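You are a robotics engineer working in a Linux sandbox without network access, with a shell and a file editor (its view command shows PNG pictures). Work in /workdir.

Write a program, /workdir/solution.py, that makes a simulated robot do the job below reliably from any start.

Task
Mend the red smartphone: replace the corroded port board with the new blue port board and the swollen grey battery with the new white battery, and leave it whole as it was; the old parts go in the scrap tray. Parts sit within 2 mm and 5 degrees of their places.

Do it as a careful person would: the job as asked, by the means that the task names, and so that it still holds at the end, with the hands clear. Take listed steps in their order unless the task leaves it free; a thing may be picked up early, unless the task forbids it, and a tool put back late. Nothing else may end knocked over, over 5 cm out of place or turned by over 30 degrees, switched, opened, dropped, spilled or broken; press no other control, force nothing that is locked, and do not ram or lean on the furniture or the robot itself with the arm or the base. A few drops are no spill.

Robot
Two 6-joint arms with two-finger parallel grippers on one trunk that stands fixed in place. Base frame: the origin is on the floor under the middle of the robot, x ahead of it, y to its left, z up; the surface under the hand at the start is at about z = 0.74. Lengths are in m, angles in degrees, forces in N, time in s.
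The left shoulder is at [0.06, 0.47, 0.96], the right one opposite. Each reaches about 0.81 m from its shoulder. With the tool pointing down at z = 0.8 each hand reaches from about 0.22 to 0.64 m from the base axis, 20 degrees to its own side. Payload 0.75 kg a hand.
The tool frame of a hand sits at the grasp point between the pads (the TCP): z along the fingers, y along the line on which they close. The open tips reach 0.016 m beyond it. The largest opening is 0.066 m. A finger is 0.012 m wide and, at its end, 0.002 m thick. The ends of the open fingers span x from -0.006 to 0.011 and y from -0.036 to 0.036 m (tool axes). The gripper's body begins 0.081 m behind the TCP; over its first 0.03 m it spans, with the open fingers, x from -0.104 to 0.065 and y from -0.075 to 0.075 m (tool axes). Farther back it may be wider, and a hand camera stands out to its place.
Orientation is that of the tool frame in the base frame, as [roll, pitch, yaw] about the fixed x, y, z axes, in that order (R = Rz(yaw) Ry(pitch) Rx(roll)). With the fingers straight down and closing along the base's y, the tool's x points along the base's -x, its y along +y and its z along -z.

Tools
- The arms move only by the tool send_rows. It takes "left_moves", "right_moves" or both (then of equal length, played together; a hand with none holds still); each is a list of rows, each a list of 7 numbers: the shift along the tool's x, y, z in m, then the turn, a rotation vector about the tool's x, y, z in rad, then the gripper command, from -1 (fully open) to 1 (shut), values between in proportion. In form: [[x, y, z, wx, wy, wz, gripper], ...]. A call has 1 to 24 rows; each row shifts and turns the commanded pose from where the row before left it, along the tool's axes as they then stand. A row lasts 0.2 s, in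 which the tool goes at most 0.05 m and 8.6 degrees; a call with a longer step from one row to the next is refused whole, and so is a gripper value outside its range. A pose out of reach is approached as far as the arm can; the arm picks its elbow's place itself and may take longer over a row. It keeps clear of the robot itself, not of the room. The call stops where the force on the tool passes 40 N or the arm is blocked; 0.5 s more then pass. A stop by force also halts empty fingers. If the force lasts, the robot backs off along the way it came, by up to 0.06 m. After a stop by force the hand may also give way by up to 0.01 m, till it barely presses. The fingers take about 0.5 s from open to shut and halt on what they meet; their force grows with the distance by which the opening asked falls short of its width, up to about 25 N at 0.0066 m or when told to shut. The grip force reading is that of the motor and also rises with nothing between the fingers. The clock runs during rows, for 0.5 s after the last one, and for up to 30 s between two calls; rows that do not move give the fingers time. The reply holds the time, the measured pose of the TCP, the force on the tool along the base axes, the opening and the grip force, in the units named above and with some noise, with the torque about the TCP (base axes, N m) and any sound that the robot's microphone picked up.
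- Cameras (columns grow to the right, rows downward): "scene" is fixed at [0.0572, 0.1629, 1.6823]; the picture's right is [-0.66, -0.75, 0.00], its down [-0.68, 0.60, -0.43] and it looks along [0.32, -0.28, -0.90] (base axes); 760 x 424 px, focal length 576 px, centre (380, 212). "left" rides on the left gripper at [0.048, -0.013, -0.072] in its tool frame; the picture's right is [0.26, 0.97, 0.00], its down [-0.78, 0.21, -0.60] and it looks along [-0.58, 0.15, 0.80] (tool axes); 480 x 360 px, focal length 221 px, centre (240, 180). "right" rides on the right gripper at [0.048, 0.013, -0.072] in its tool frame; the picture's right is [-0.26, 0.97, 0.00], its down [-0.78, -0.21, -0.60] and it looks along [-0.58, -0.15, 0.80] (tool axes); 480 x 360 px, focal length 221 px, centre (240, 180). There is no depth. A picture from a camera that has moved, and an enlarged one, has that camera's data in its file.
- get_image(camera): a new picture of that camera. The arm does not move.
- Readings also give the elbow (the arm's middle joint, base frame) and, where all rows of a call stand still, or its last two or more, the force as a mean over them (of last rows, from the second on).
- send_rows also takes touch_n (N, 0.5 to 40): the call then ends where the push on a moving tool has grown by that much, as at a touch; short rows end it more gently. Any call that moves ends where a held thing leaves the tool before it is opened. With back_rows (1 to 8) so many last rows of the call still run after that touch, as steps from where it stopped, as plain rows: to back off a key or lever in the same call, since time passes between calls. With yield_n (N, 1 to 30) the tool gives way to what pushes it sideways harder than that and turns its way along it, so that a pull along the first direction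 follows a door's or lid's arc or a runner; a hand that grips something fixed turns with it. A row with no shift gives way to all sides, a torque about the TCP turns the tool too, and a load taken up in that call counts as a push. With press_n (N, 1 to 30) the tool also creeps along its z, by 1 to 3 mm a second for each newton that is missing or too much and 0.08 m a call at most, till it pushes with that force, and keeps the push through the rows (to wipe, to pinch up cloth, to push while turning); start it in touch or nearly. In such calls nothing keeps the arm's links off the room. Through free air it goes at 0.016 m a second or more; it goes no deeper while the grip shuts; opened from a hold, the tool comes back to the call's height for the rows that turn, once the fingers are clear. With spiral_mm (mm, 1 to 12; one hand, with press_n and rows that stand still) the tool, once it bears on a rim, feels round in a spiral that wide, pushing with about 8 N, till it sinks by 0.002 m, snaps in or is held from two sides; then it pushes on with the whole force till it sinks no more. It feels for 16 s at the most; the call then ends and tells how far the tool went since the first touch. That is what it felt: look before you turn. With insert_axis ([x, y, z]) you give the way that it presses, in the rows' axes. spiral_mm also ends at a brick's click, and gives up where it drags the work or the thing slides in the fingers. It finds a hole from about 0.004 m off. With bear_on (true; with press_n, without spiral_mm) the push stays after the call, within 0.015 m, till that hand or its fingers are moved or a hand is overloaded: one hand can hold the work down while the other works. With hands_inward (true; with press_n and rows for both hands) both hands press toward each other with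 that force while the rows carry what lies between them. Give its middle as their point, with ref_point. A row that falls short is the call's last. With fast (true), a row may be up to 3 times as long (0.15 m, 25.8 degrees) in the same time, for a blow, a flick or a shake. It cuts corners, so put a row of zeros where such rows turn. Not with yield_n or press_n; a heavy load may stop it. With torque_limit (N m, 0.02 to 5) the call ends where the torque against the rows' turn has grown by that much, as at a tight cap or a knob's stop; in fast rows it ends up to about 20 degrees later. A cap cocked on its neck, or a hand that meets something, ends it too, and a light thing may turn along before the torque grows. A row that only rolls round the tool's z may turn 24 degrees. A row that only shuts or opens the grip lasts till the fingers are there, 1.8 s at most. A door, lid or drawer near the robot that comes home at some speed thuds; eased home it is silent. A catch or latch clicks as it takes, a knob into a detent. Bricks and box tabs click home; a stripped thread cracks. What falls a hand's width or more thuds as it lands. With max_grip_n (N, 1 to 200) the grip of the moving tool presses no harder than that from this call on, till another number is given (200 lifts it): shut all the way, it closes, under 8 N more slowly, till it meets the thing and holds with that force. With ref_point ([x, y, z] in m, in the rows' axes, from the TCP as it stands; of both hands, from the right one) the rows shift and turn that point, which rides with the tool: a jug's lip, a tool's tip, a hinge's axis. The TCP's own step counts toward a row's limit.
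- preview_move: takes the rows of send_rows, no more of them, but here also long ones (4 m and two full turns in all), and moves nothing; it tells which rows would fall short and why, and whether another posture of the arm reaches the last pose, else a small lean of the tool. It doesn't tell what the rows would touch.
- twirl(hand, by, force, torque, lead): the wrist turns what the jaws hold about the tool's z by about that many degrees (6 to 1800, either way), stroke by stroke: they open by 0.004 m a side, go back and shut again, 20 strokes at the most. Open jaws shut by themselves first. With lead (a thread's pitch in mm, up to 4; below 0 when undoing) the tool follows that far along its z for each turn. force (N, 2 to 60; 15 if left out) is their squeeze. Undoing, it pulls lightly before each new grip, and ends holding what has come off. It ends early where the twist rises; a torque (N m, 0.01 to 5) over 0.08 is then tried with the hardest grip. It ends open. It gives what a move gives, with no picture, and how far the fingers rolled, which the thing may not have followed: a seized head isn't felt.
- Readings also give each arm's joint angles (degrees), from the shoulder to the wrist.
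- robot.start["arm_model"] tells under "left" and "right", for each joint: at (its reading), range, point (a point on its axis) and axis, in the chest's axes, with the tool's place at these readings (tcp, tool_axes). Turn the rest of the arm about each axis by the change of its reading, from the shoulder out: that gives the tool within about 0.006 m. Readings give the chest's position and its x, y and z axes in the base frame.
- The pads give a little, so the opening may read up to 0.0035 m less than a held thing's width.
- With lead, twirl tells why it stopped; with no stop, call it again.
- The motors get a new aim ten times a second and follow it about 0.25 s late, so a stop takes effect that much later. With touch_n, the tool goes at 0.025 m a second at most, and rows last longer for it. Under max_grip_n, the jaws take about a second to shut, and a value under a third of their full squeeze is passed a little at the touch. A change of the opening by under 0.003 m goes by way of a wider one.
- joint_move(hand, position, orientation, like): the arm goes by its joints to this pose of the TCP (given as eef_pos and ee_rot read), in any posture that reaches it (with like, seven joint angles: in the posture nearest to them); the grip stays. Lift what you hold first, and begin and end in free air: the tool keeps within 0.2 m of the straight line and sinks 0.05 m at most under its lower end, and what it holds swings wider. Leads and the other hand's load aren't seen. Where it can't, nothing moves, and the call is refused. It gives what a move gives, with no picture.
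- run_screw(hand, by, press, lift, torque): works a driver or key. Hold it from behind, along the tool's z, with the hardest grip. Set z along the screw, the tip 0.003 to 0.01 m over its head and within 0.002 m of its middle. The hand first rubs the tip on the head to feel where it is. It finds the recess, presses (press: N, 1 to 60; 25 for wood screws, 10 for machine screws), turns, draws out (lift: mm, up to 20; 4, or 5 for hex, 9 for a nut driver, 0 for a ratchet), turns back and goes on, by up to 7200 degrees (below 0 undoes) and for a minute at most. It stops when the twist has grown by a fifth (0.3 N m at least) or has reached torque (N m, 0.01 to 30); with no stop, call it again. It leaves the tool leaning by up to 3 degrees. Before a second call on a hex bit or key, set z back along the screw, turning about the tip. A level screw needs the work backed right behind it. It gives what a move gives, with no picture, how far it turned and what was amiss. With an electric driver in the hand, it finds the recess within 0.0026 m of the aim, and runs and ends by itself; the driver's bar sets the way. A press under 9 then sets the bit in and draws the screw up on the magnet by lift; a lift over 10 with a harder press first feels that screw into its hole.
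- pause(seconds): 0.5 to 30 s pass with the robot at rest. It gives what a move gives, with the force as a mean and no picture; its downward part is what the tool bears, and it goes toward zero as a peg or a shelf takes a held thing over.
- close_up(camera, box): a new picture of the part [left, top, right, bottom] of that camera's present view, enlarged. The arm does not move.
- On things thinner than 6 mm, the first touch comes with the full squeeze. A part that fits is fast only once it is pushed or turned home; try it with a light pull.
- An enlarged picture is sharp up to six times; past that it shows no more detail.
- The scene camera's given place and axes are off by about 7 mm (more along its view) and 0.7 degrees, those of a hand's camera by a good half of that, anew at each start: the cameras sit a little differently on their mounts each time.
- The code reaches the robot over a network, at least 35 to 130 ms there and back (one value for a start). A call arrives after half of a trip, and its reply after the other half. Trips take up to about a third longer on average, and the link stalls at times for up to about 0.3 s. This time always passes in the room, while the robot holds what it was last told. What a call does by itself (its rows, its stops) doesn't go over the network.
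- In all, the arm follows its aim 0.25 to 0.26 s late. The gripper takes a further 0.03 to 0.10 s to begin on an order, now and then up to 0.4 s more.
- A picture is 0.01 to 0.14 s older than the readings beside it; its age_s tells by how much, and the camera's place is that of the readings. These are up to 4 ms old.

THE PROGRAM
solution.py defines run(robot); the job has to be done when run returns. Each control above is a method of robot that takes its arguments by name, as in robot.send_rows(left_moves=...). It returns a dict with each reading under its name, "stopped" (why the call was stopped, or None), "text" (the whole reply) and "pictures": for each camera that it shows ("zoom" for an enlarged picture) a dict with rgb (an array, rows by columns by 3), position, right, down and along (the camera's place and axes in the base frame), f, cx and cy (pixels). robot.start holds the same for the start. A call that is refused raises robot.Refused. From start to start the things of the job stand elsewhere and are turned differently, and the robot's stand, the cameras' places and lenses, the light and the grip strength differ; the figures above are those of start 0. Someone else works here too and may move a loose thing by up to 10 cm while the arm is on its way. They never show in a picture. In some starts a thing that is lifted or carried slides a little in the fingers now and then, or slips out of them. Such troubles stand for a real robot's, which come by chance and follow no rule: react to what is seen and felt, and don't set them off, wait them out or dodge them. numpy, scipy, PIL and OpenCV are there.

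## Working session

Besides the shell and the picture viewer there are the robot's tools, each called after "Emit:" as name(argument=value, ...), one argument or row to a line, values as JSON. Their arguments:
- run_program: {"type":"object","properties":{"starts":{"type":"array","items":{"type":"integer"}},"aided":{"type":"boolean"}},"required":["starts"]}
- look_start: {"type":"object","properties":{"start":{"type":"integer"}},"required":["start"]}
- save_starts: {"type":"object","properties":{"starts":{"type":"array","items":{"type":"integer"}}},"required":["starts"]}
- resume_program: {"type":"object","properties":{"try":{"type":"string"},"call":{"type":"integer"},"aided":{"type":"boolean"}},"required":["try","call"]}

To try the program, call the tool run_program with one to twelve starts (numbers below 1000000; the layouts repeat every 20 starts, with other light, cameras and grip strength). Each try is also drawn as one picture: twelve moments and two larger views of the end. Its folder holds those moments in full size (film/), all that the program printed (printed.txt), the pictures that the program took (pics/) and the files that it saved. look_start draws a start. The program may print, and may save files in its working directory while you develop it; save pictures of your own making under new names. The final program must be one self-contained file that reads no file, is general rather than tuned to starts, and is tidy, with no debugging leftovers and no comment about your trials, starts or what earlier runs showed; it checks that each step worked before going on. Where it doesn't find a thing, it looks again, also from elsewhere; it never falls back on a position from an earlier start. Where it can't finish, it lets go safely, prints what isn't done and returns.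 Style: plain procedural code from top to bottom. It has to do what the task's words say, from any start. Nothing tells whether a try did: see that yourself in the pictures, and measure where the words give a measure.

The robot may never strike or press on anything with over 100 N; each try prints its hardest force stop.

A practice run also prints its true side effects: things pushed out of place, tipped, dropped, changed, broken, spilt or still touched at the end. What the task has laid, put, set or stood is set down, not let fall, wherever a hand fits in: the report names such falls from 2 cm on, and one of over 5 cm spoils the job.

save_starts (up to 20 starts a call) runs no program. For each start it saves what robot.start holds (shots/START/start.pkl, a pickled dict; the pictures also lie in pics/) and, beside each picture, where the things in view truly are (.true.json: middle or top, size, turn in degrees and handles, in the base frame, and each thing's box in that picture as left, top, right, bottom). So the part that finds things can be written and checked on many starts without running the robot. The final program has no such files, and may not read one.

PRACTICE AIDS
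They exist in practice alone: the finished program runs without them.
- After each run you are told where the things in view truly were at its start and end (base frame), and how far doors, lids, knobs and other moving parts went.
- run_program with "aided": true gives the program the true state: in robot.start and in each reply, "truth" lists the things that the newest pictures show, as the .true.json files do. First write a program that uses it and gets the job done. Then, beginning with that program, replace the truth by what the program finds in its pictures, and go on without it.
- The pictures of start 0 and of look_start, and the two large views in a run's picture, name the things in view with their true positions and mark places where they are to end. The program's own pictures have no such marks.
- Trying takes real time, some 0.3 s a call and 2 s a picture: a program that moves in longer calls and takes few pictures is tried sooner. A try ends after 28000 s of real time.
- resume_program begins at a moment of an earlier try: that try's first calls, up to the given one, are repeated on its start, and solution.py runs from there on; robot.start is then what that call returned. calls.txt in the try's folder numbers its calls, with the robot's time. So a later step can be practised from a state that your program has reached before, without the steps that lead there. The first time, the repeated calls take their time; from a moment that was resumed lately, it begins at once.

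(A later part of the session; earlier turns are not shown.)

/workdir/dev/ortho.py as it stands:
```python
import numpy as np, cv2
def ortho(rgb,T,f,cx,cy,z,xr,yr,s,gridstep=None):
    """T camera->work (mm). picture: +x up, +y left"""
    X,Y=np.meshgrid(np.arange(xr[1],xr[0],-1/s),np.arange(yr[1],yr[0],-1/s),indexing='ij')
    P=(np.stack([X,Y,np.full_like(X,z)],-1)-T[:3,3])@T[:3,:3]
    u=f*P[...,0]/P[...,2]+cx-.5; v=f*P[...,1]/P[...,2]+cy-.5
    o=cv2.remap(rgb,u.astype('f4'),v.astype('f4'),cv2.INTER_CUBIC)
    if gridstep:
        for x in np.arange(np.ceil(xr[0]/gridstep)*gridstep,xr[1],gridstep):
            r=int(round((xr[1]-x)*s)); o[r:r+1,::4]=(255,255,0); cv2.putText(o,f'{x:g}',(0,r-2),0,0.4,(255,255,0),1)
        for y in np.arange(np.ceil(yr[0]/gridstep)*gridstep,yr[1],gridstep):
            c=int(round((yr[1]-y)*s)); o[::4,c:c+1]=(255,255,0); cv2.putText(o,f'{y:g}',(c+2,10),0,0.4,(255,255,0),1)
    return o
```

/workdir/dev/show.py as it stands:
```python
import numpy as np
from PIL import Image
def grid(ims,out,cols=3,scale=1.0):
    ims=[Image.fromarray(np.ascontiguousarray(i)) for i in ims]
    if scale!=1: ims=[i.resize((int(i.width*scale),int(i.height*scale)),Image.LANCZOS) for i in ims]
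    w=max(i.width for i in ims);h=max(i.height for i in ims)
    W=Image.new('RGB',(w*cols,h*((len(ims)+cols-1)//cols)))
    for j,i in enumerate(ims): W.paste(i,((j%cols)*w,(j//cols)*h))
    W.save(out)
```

View /workdir/pics/a.png

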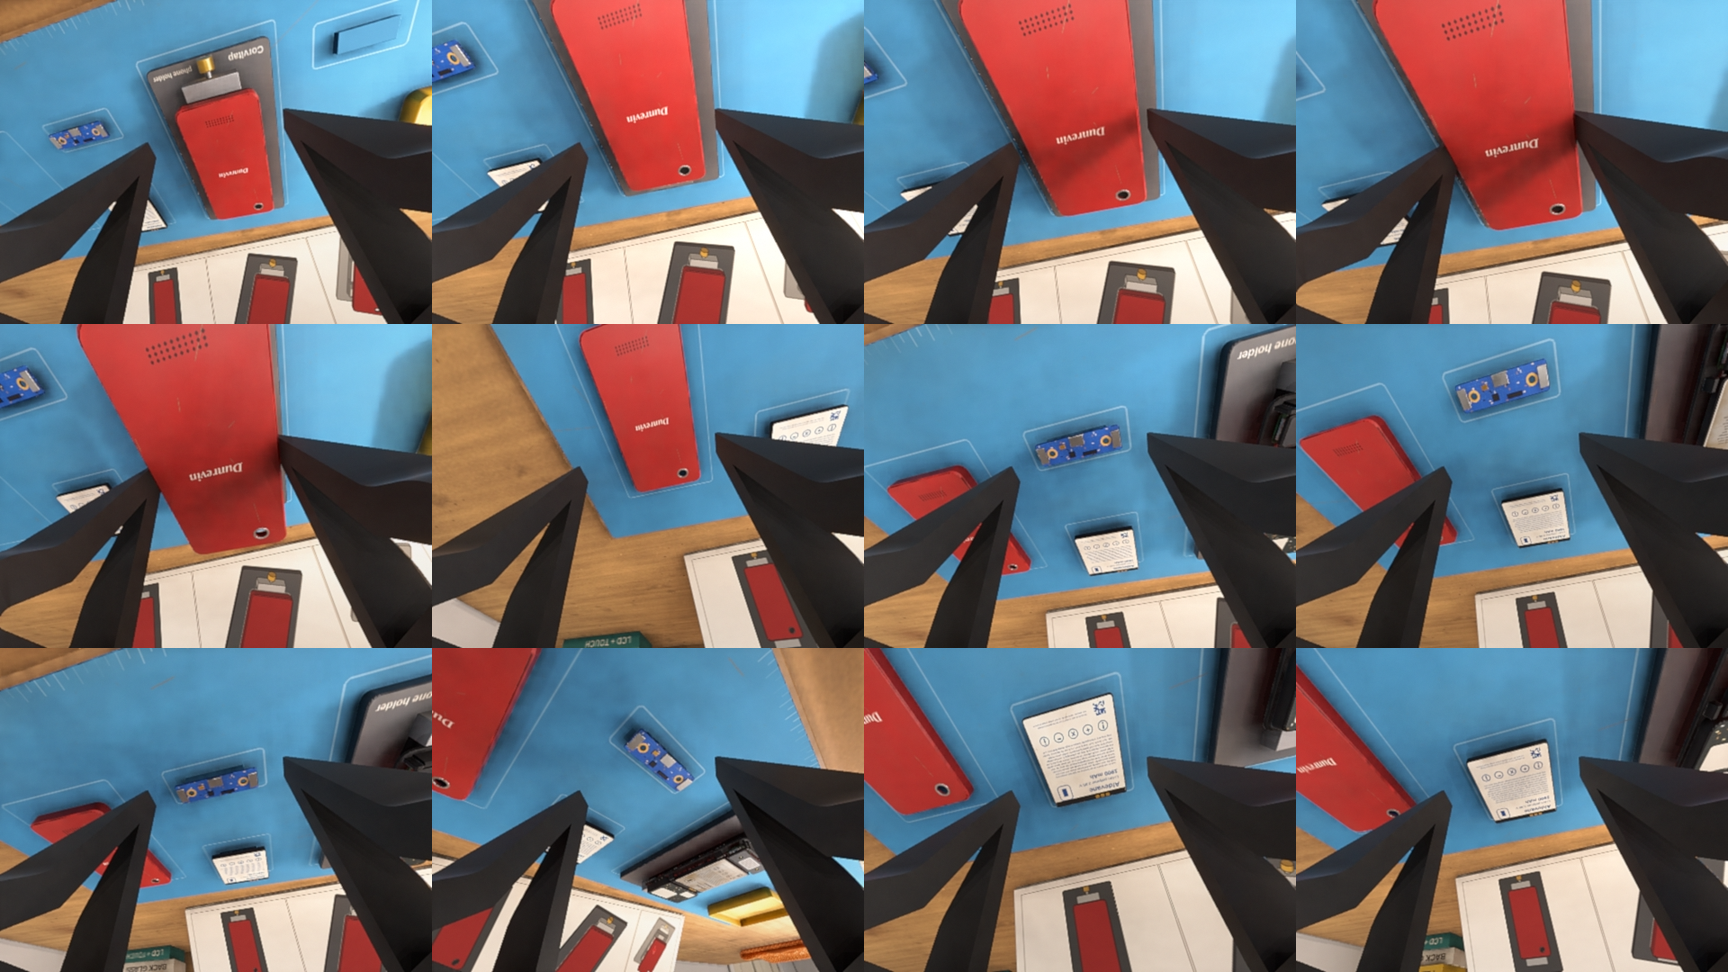

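View /workdir/pics/b.png

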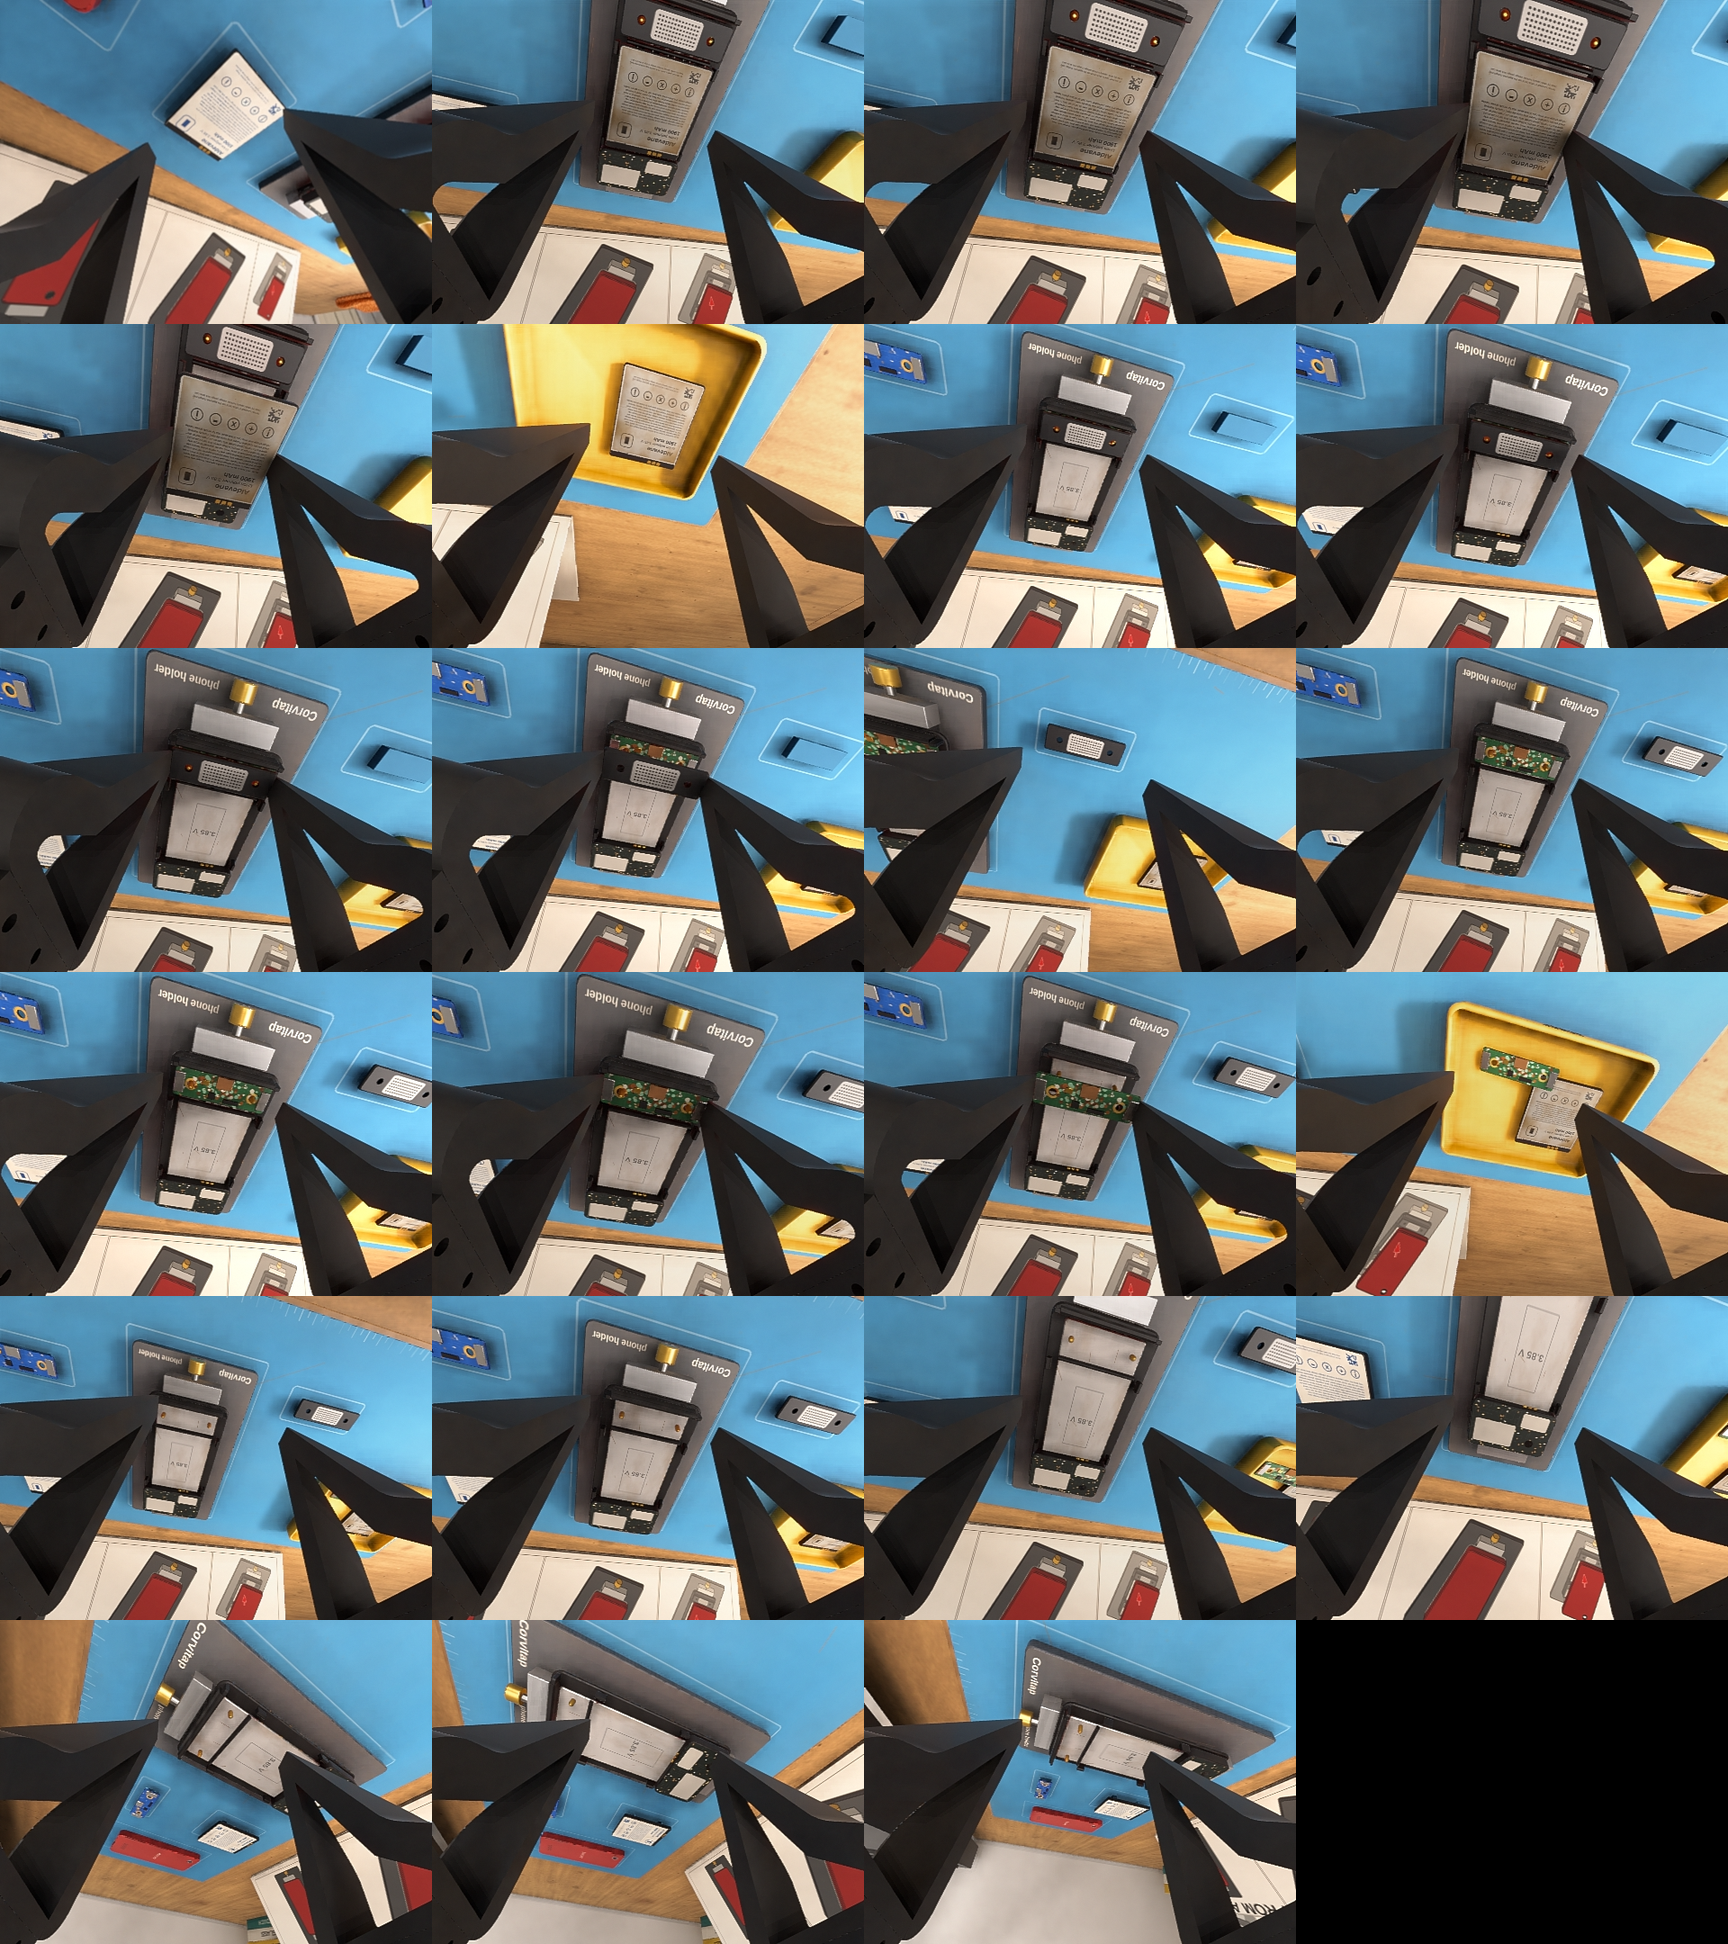

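```bash
cd /workdir; cat > dev/v13b.py <<'EOF'
import sys; sys.path.insert(0,'/workdir/dev')
from devlib import *
from show import grid
from ortho import ortho
log=pickle.load(open('/workdir/runs/013_start2/log.pkl','rb'))
u=lambda v,g=1:np.clip(255*(v.rgb/255)**g,0,255).astype('u1')
grid([u(log[i][3][k],0.6) for i,k in [(29,1),(30,1),(32,1),(33,1),(34,1),(33,2),(30,2),(33,3),(34,2)]],'/workdir/pics/a.png',3,1.3)
EOF
python3 dev/v13b.py
```

```text
(no output)
```

View /workdir/pics/a.png

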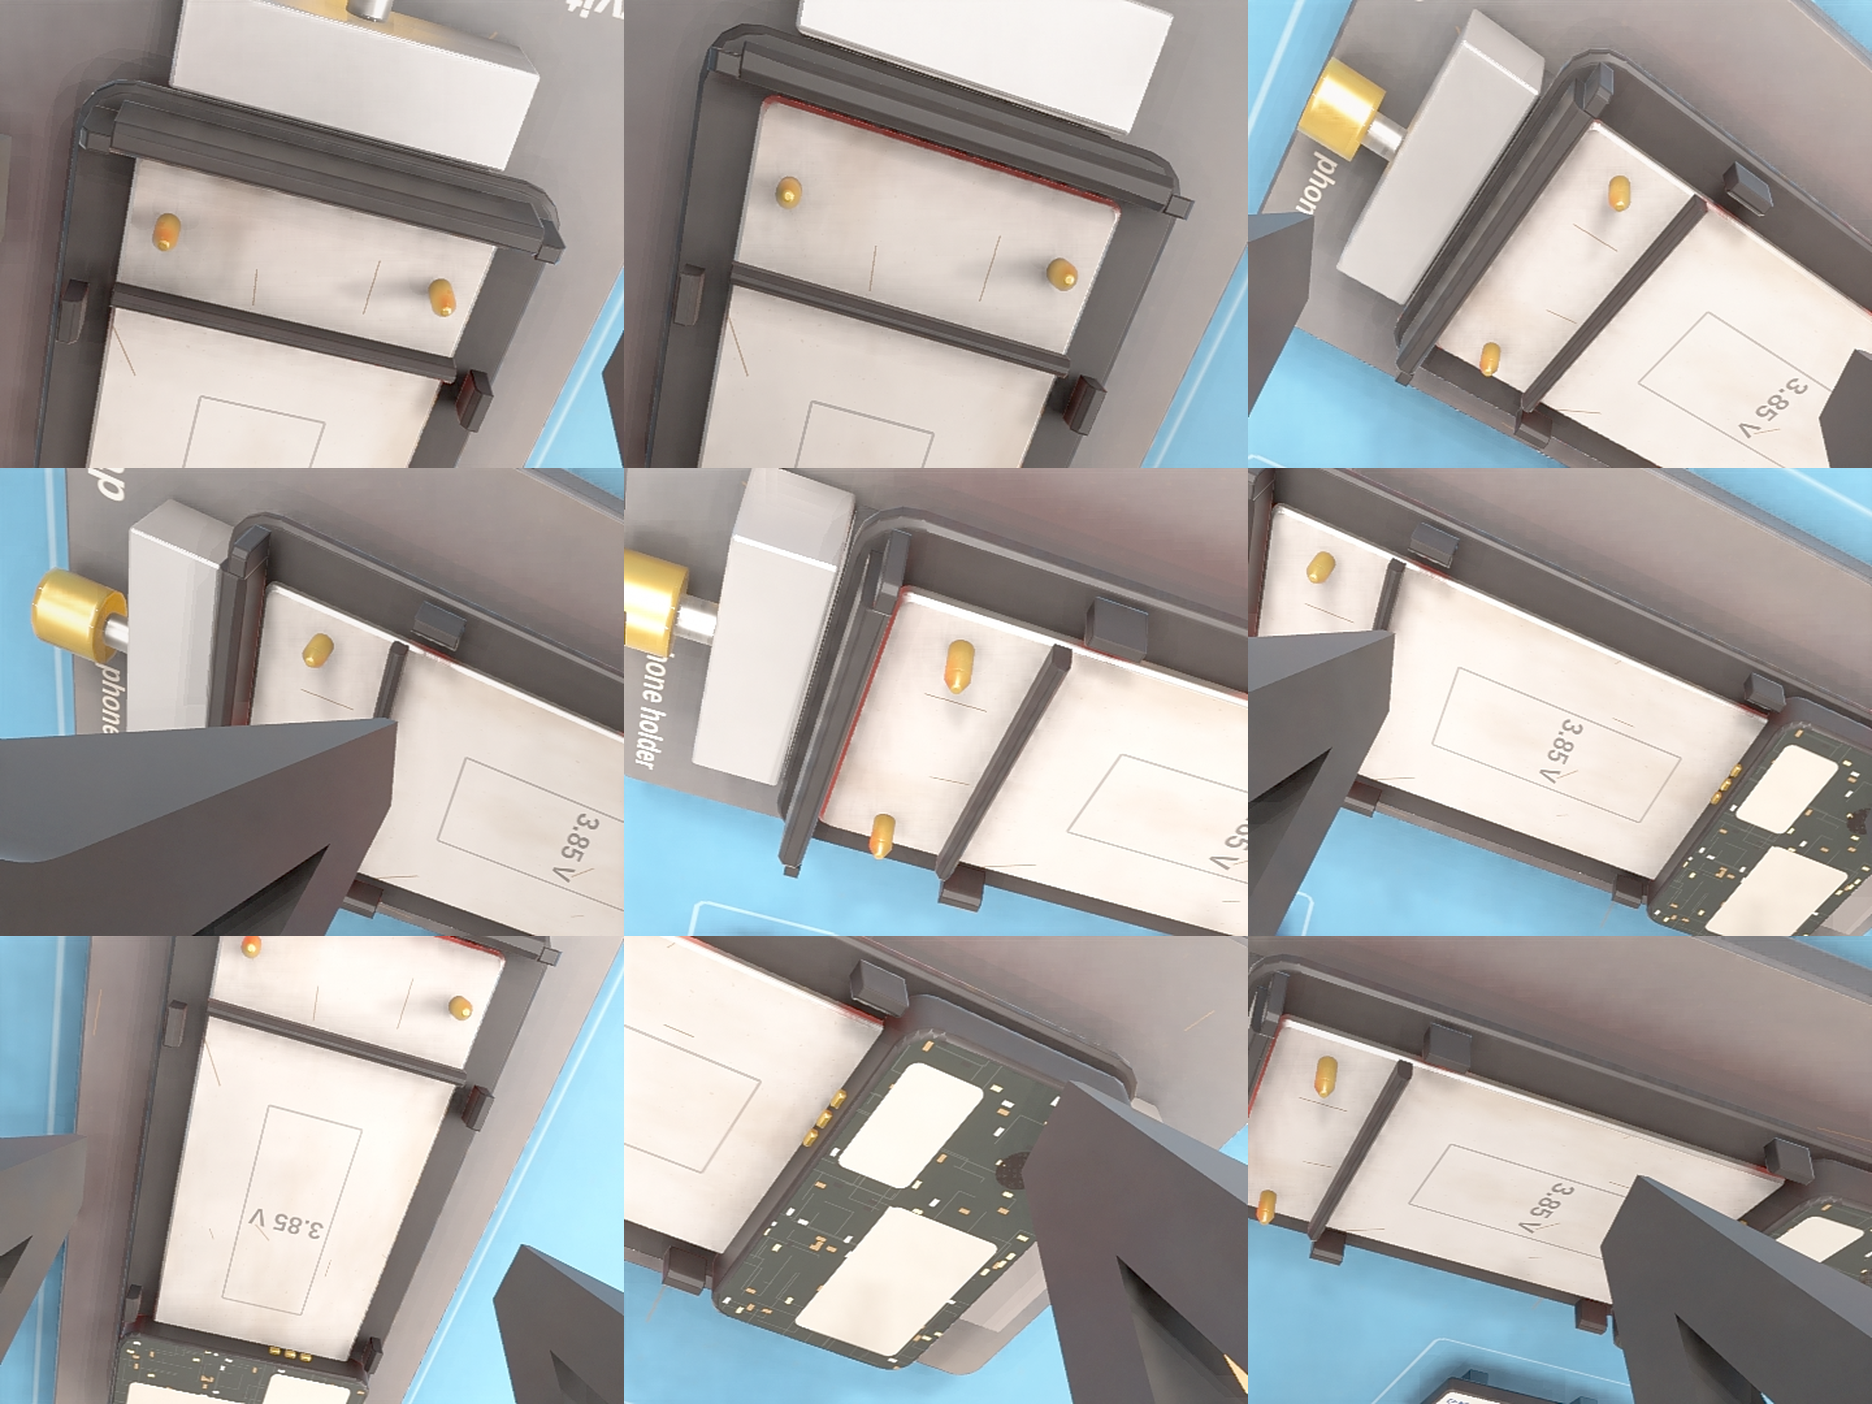

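```bash
cd /workdir; cat > dev/v13c.py <<'EOF'
import sys; sys.path.insert(0,'/workdir/dev')
from devlib import *
from show import grid
from ortho import ortho
log=pickle.load(open('/workdir/runs/013_start2/log.pkl','rb'))
u=lambda v,g=1:np.clip(255*(v.rgb/255)**g,0,255).astype('u1')
def O(i,k,z,xr,yr,s=10,g=0.6,gs=5):
    v=log[i][3][k]
    return ortho(u(v,g),log[i][2],v.f,v.centre[0]+.5,v.centre[1]+.5,z,xr,yr,s,gs)
if __name__=='__main__':
    grid([O(i,1,z,(-68,-24),(-34,34),9) for i in (29,30,32,34) for z in (25,28,31)],'/workdir/pics/a.png',3)
EOF
python3 dev/v13c.py
```

```text
(no output)
```

View /workdir/pics/a.png

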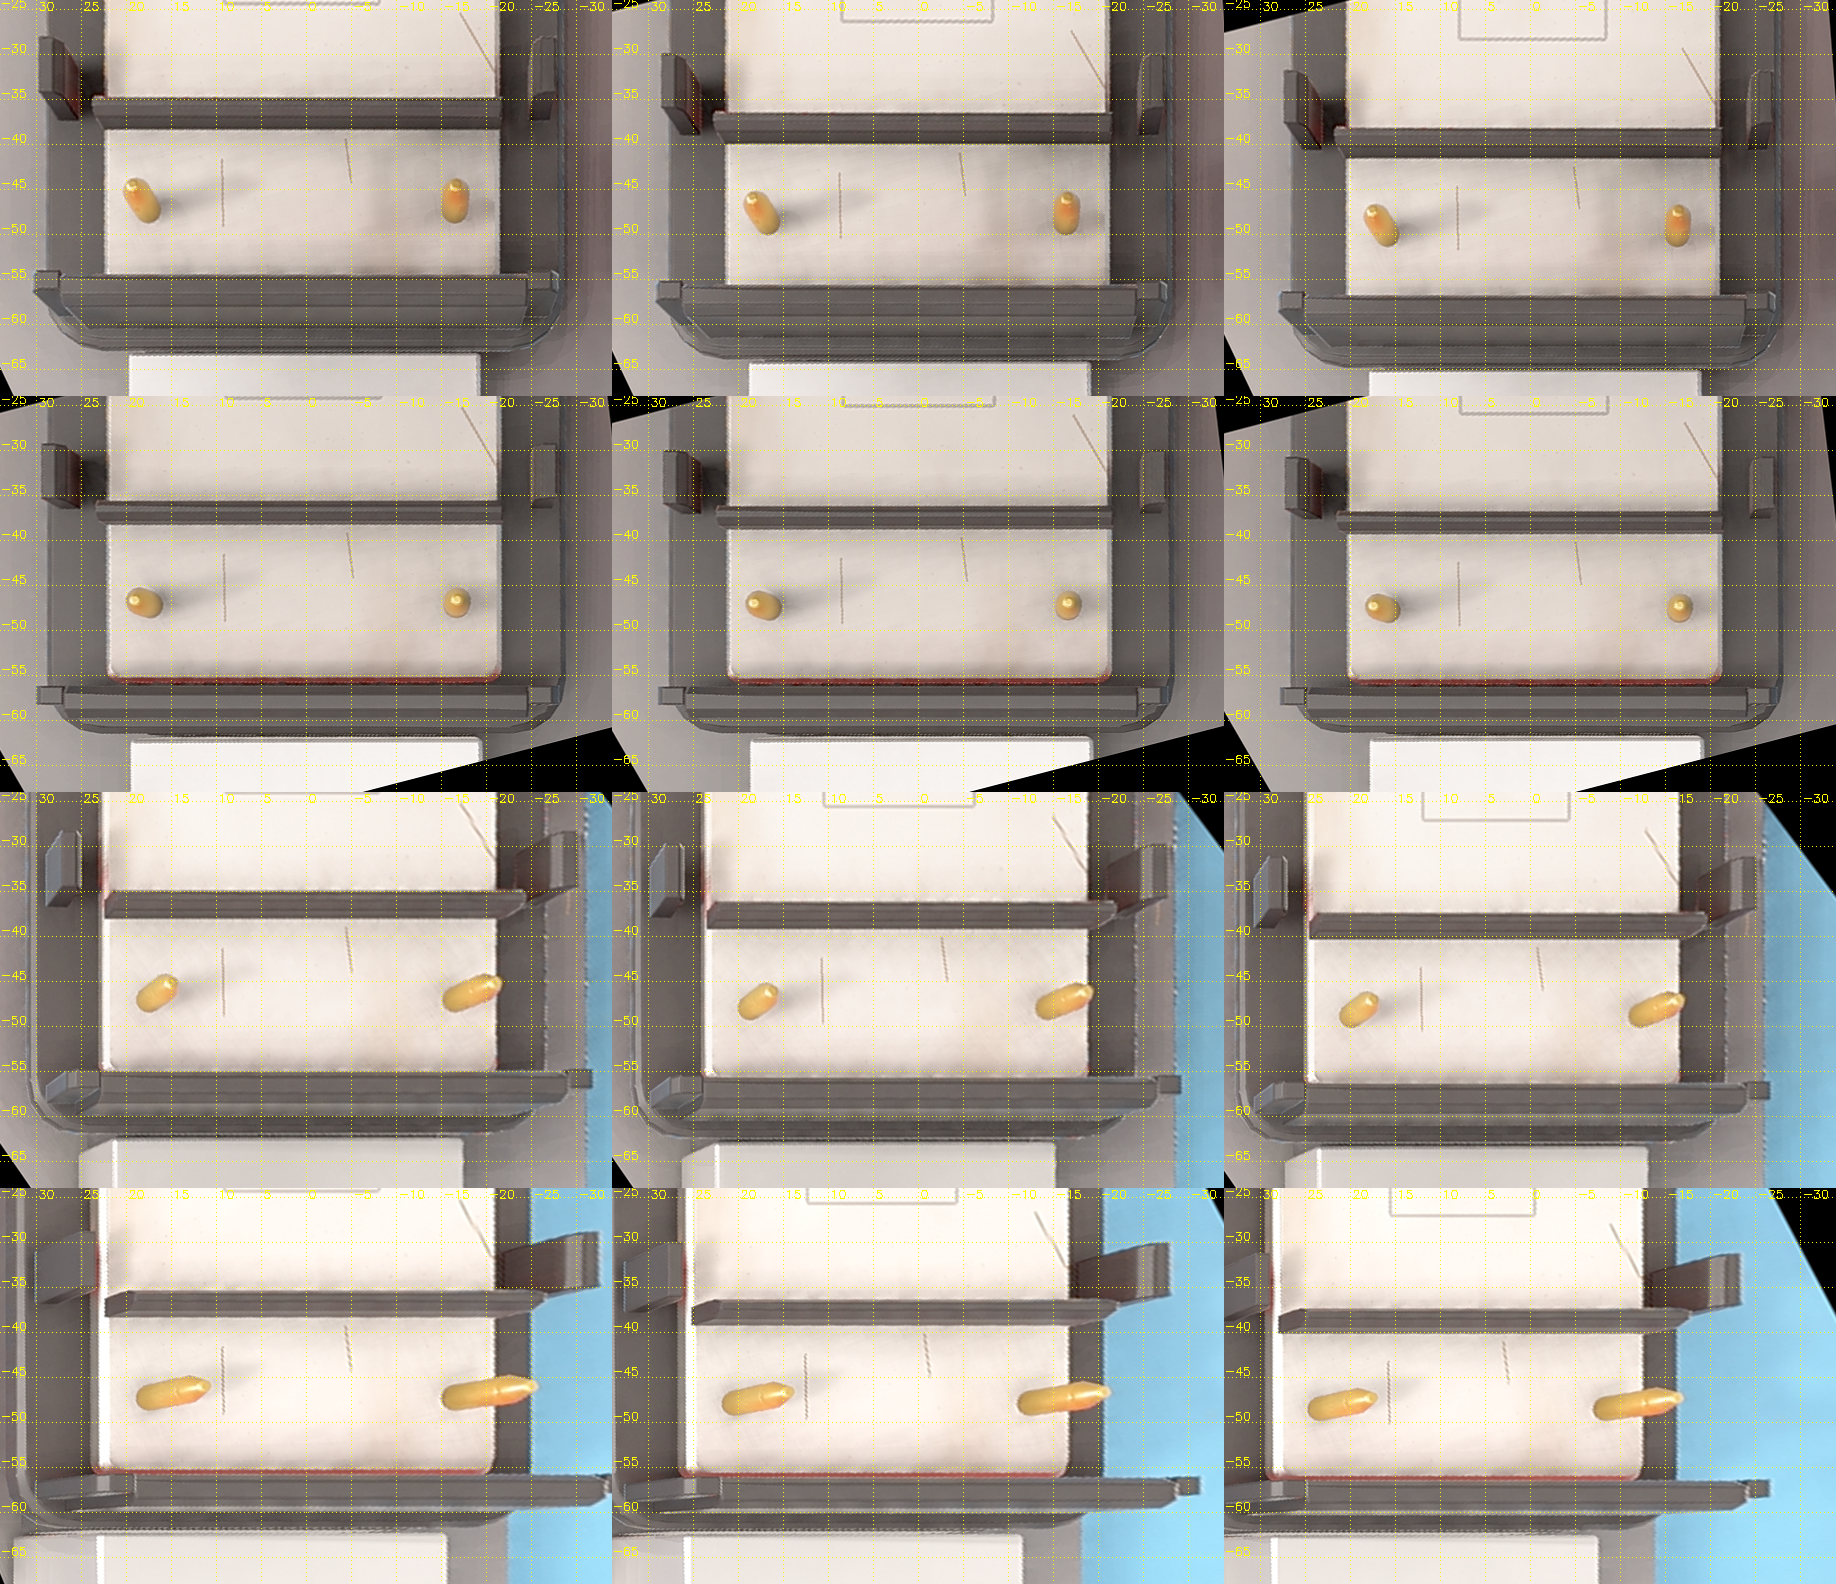

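```bash
cd /workdir; cat > dev/v13d.py <<'EOF'
from v13c import *
grid([O(i,k,z,(15,65),(-34,34),9) for i,k in ((31,3),(33,3),(30,3)) for z in (25,29,31)],'/workdir/pics/a.png',3)
grid([O(i,0,z,(-105,105),(-60,60),4,gs=10) for i,z in ((28,6),(33,6),(34,6),(0,6))],'/workdir/pics/b.png',4)
EOF
cd dev; python3 v13d.py
```

```text
(no output)
```

View /workdir/pics/a.png

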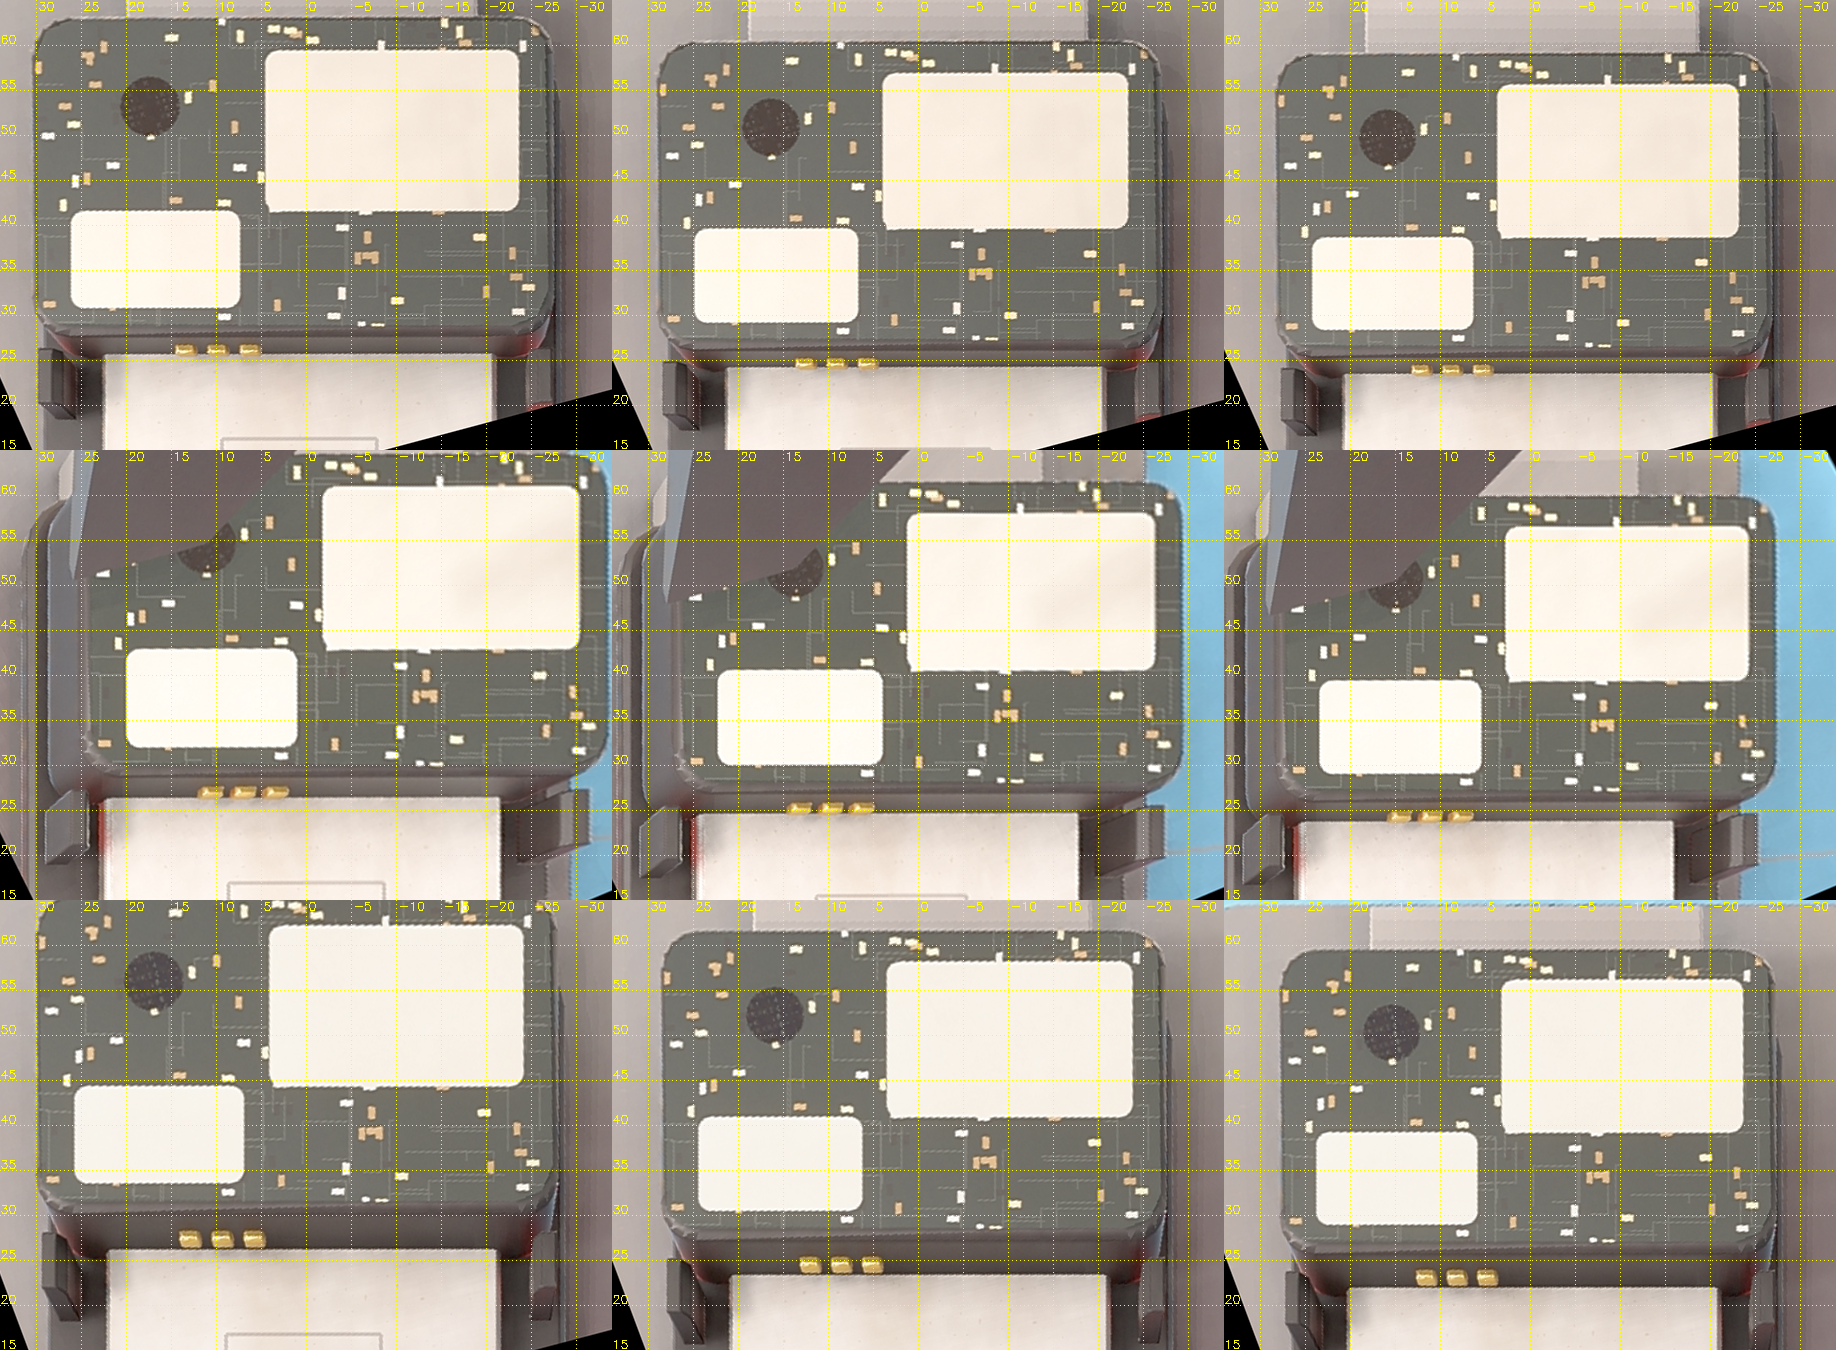

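View /workdir/pics/b.png

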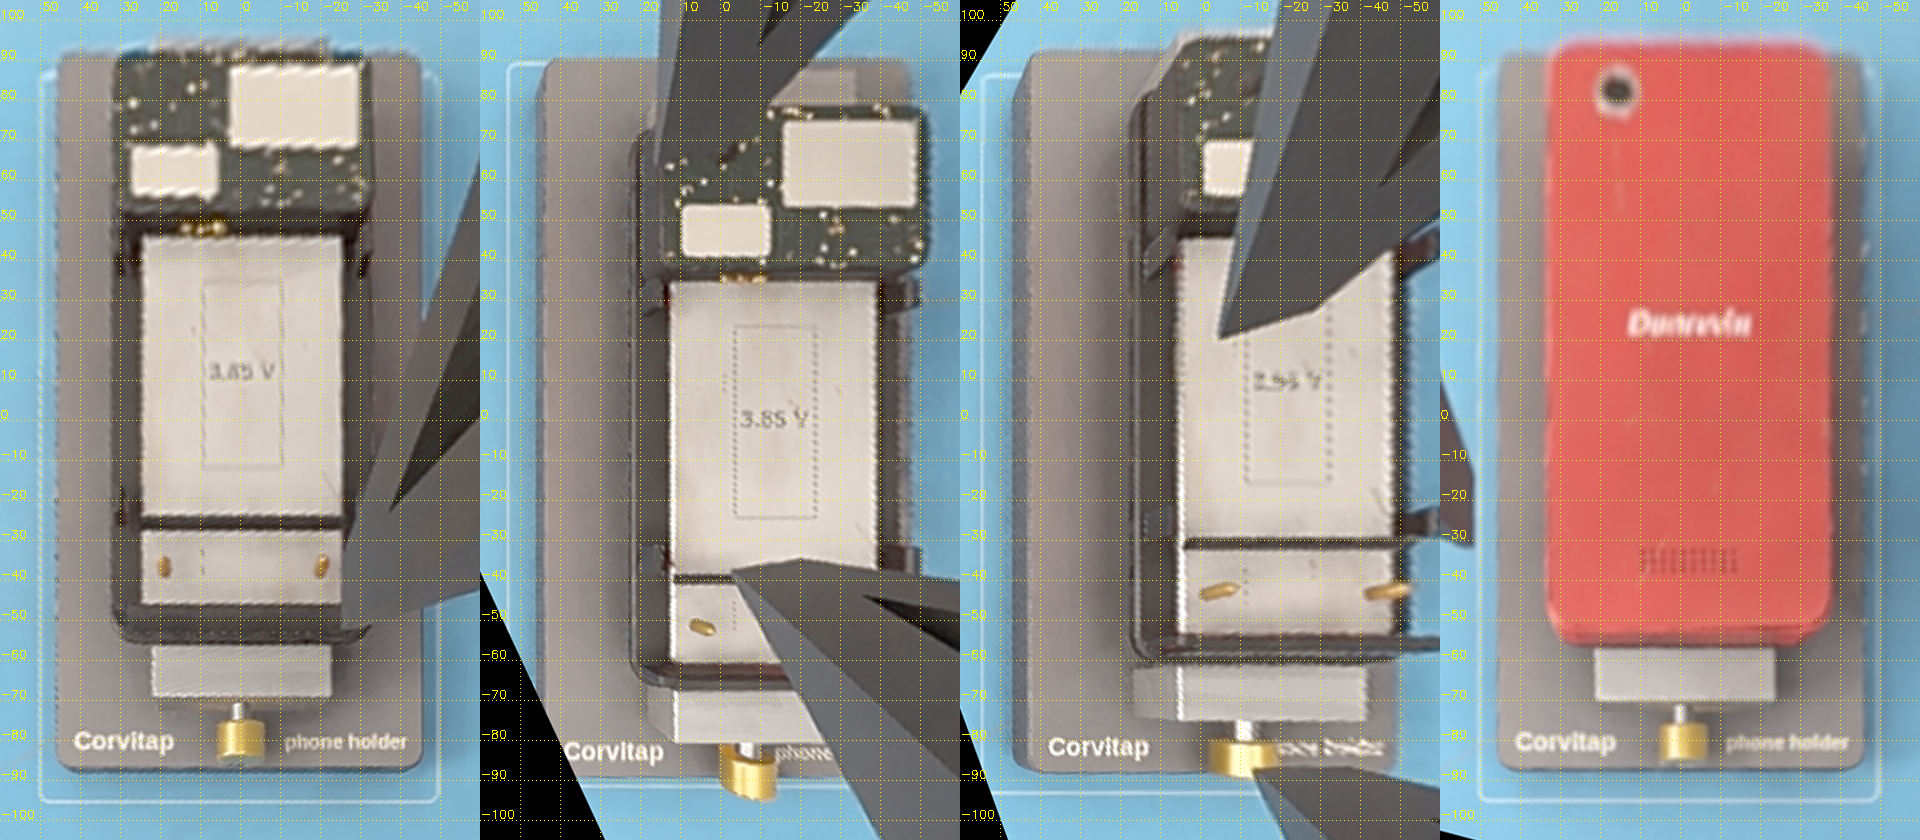

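```bash
cd /workdir; cat > dev/v13d.py <<'EOF'
from v13c import *
ims=[O(i,1,10,(-68,-42),(-157,-93),9,0.8) for i in (6,7,9)]
ims+=[O(22,1,10,(-84,-58),(78,142),9,0.6),O(19,1,31,(-61,-35),(-32,32),9,0.6),O(13,1,31,(-61,-35),(-32,32),9,0.6)]
ims+=[O(i,1,28,(-61,-35),(-32,32),9,0.6) for i in (23,24,25)]
ims+=[u(log[i][3][1],0.7) for i in (7,9,21,26,20,16)]
grid(ims[:9],'/workdir/pics/a.png',3)
grid(ims[9:]+[u(log[i][3][k],0.7) for i,k in ((10,1),(4,1),(4,2),(0,1),(2,1),(5,1))],'/workdir/pics/b.png',4)
EOF
cd dev; python3 v13d.py
```

```text
(no output)
```

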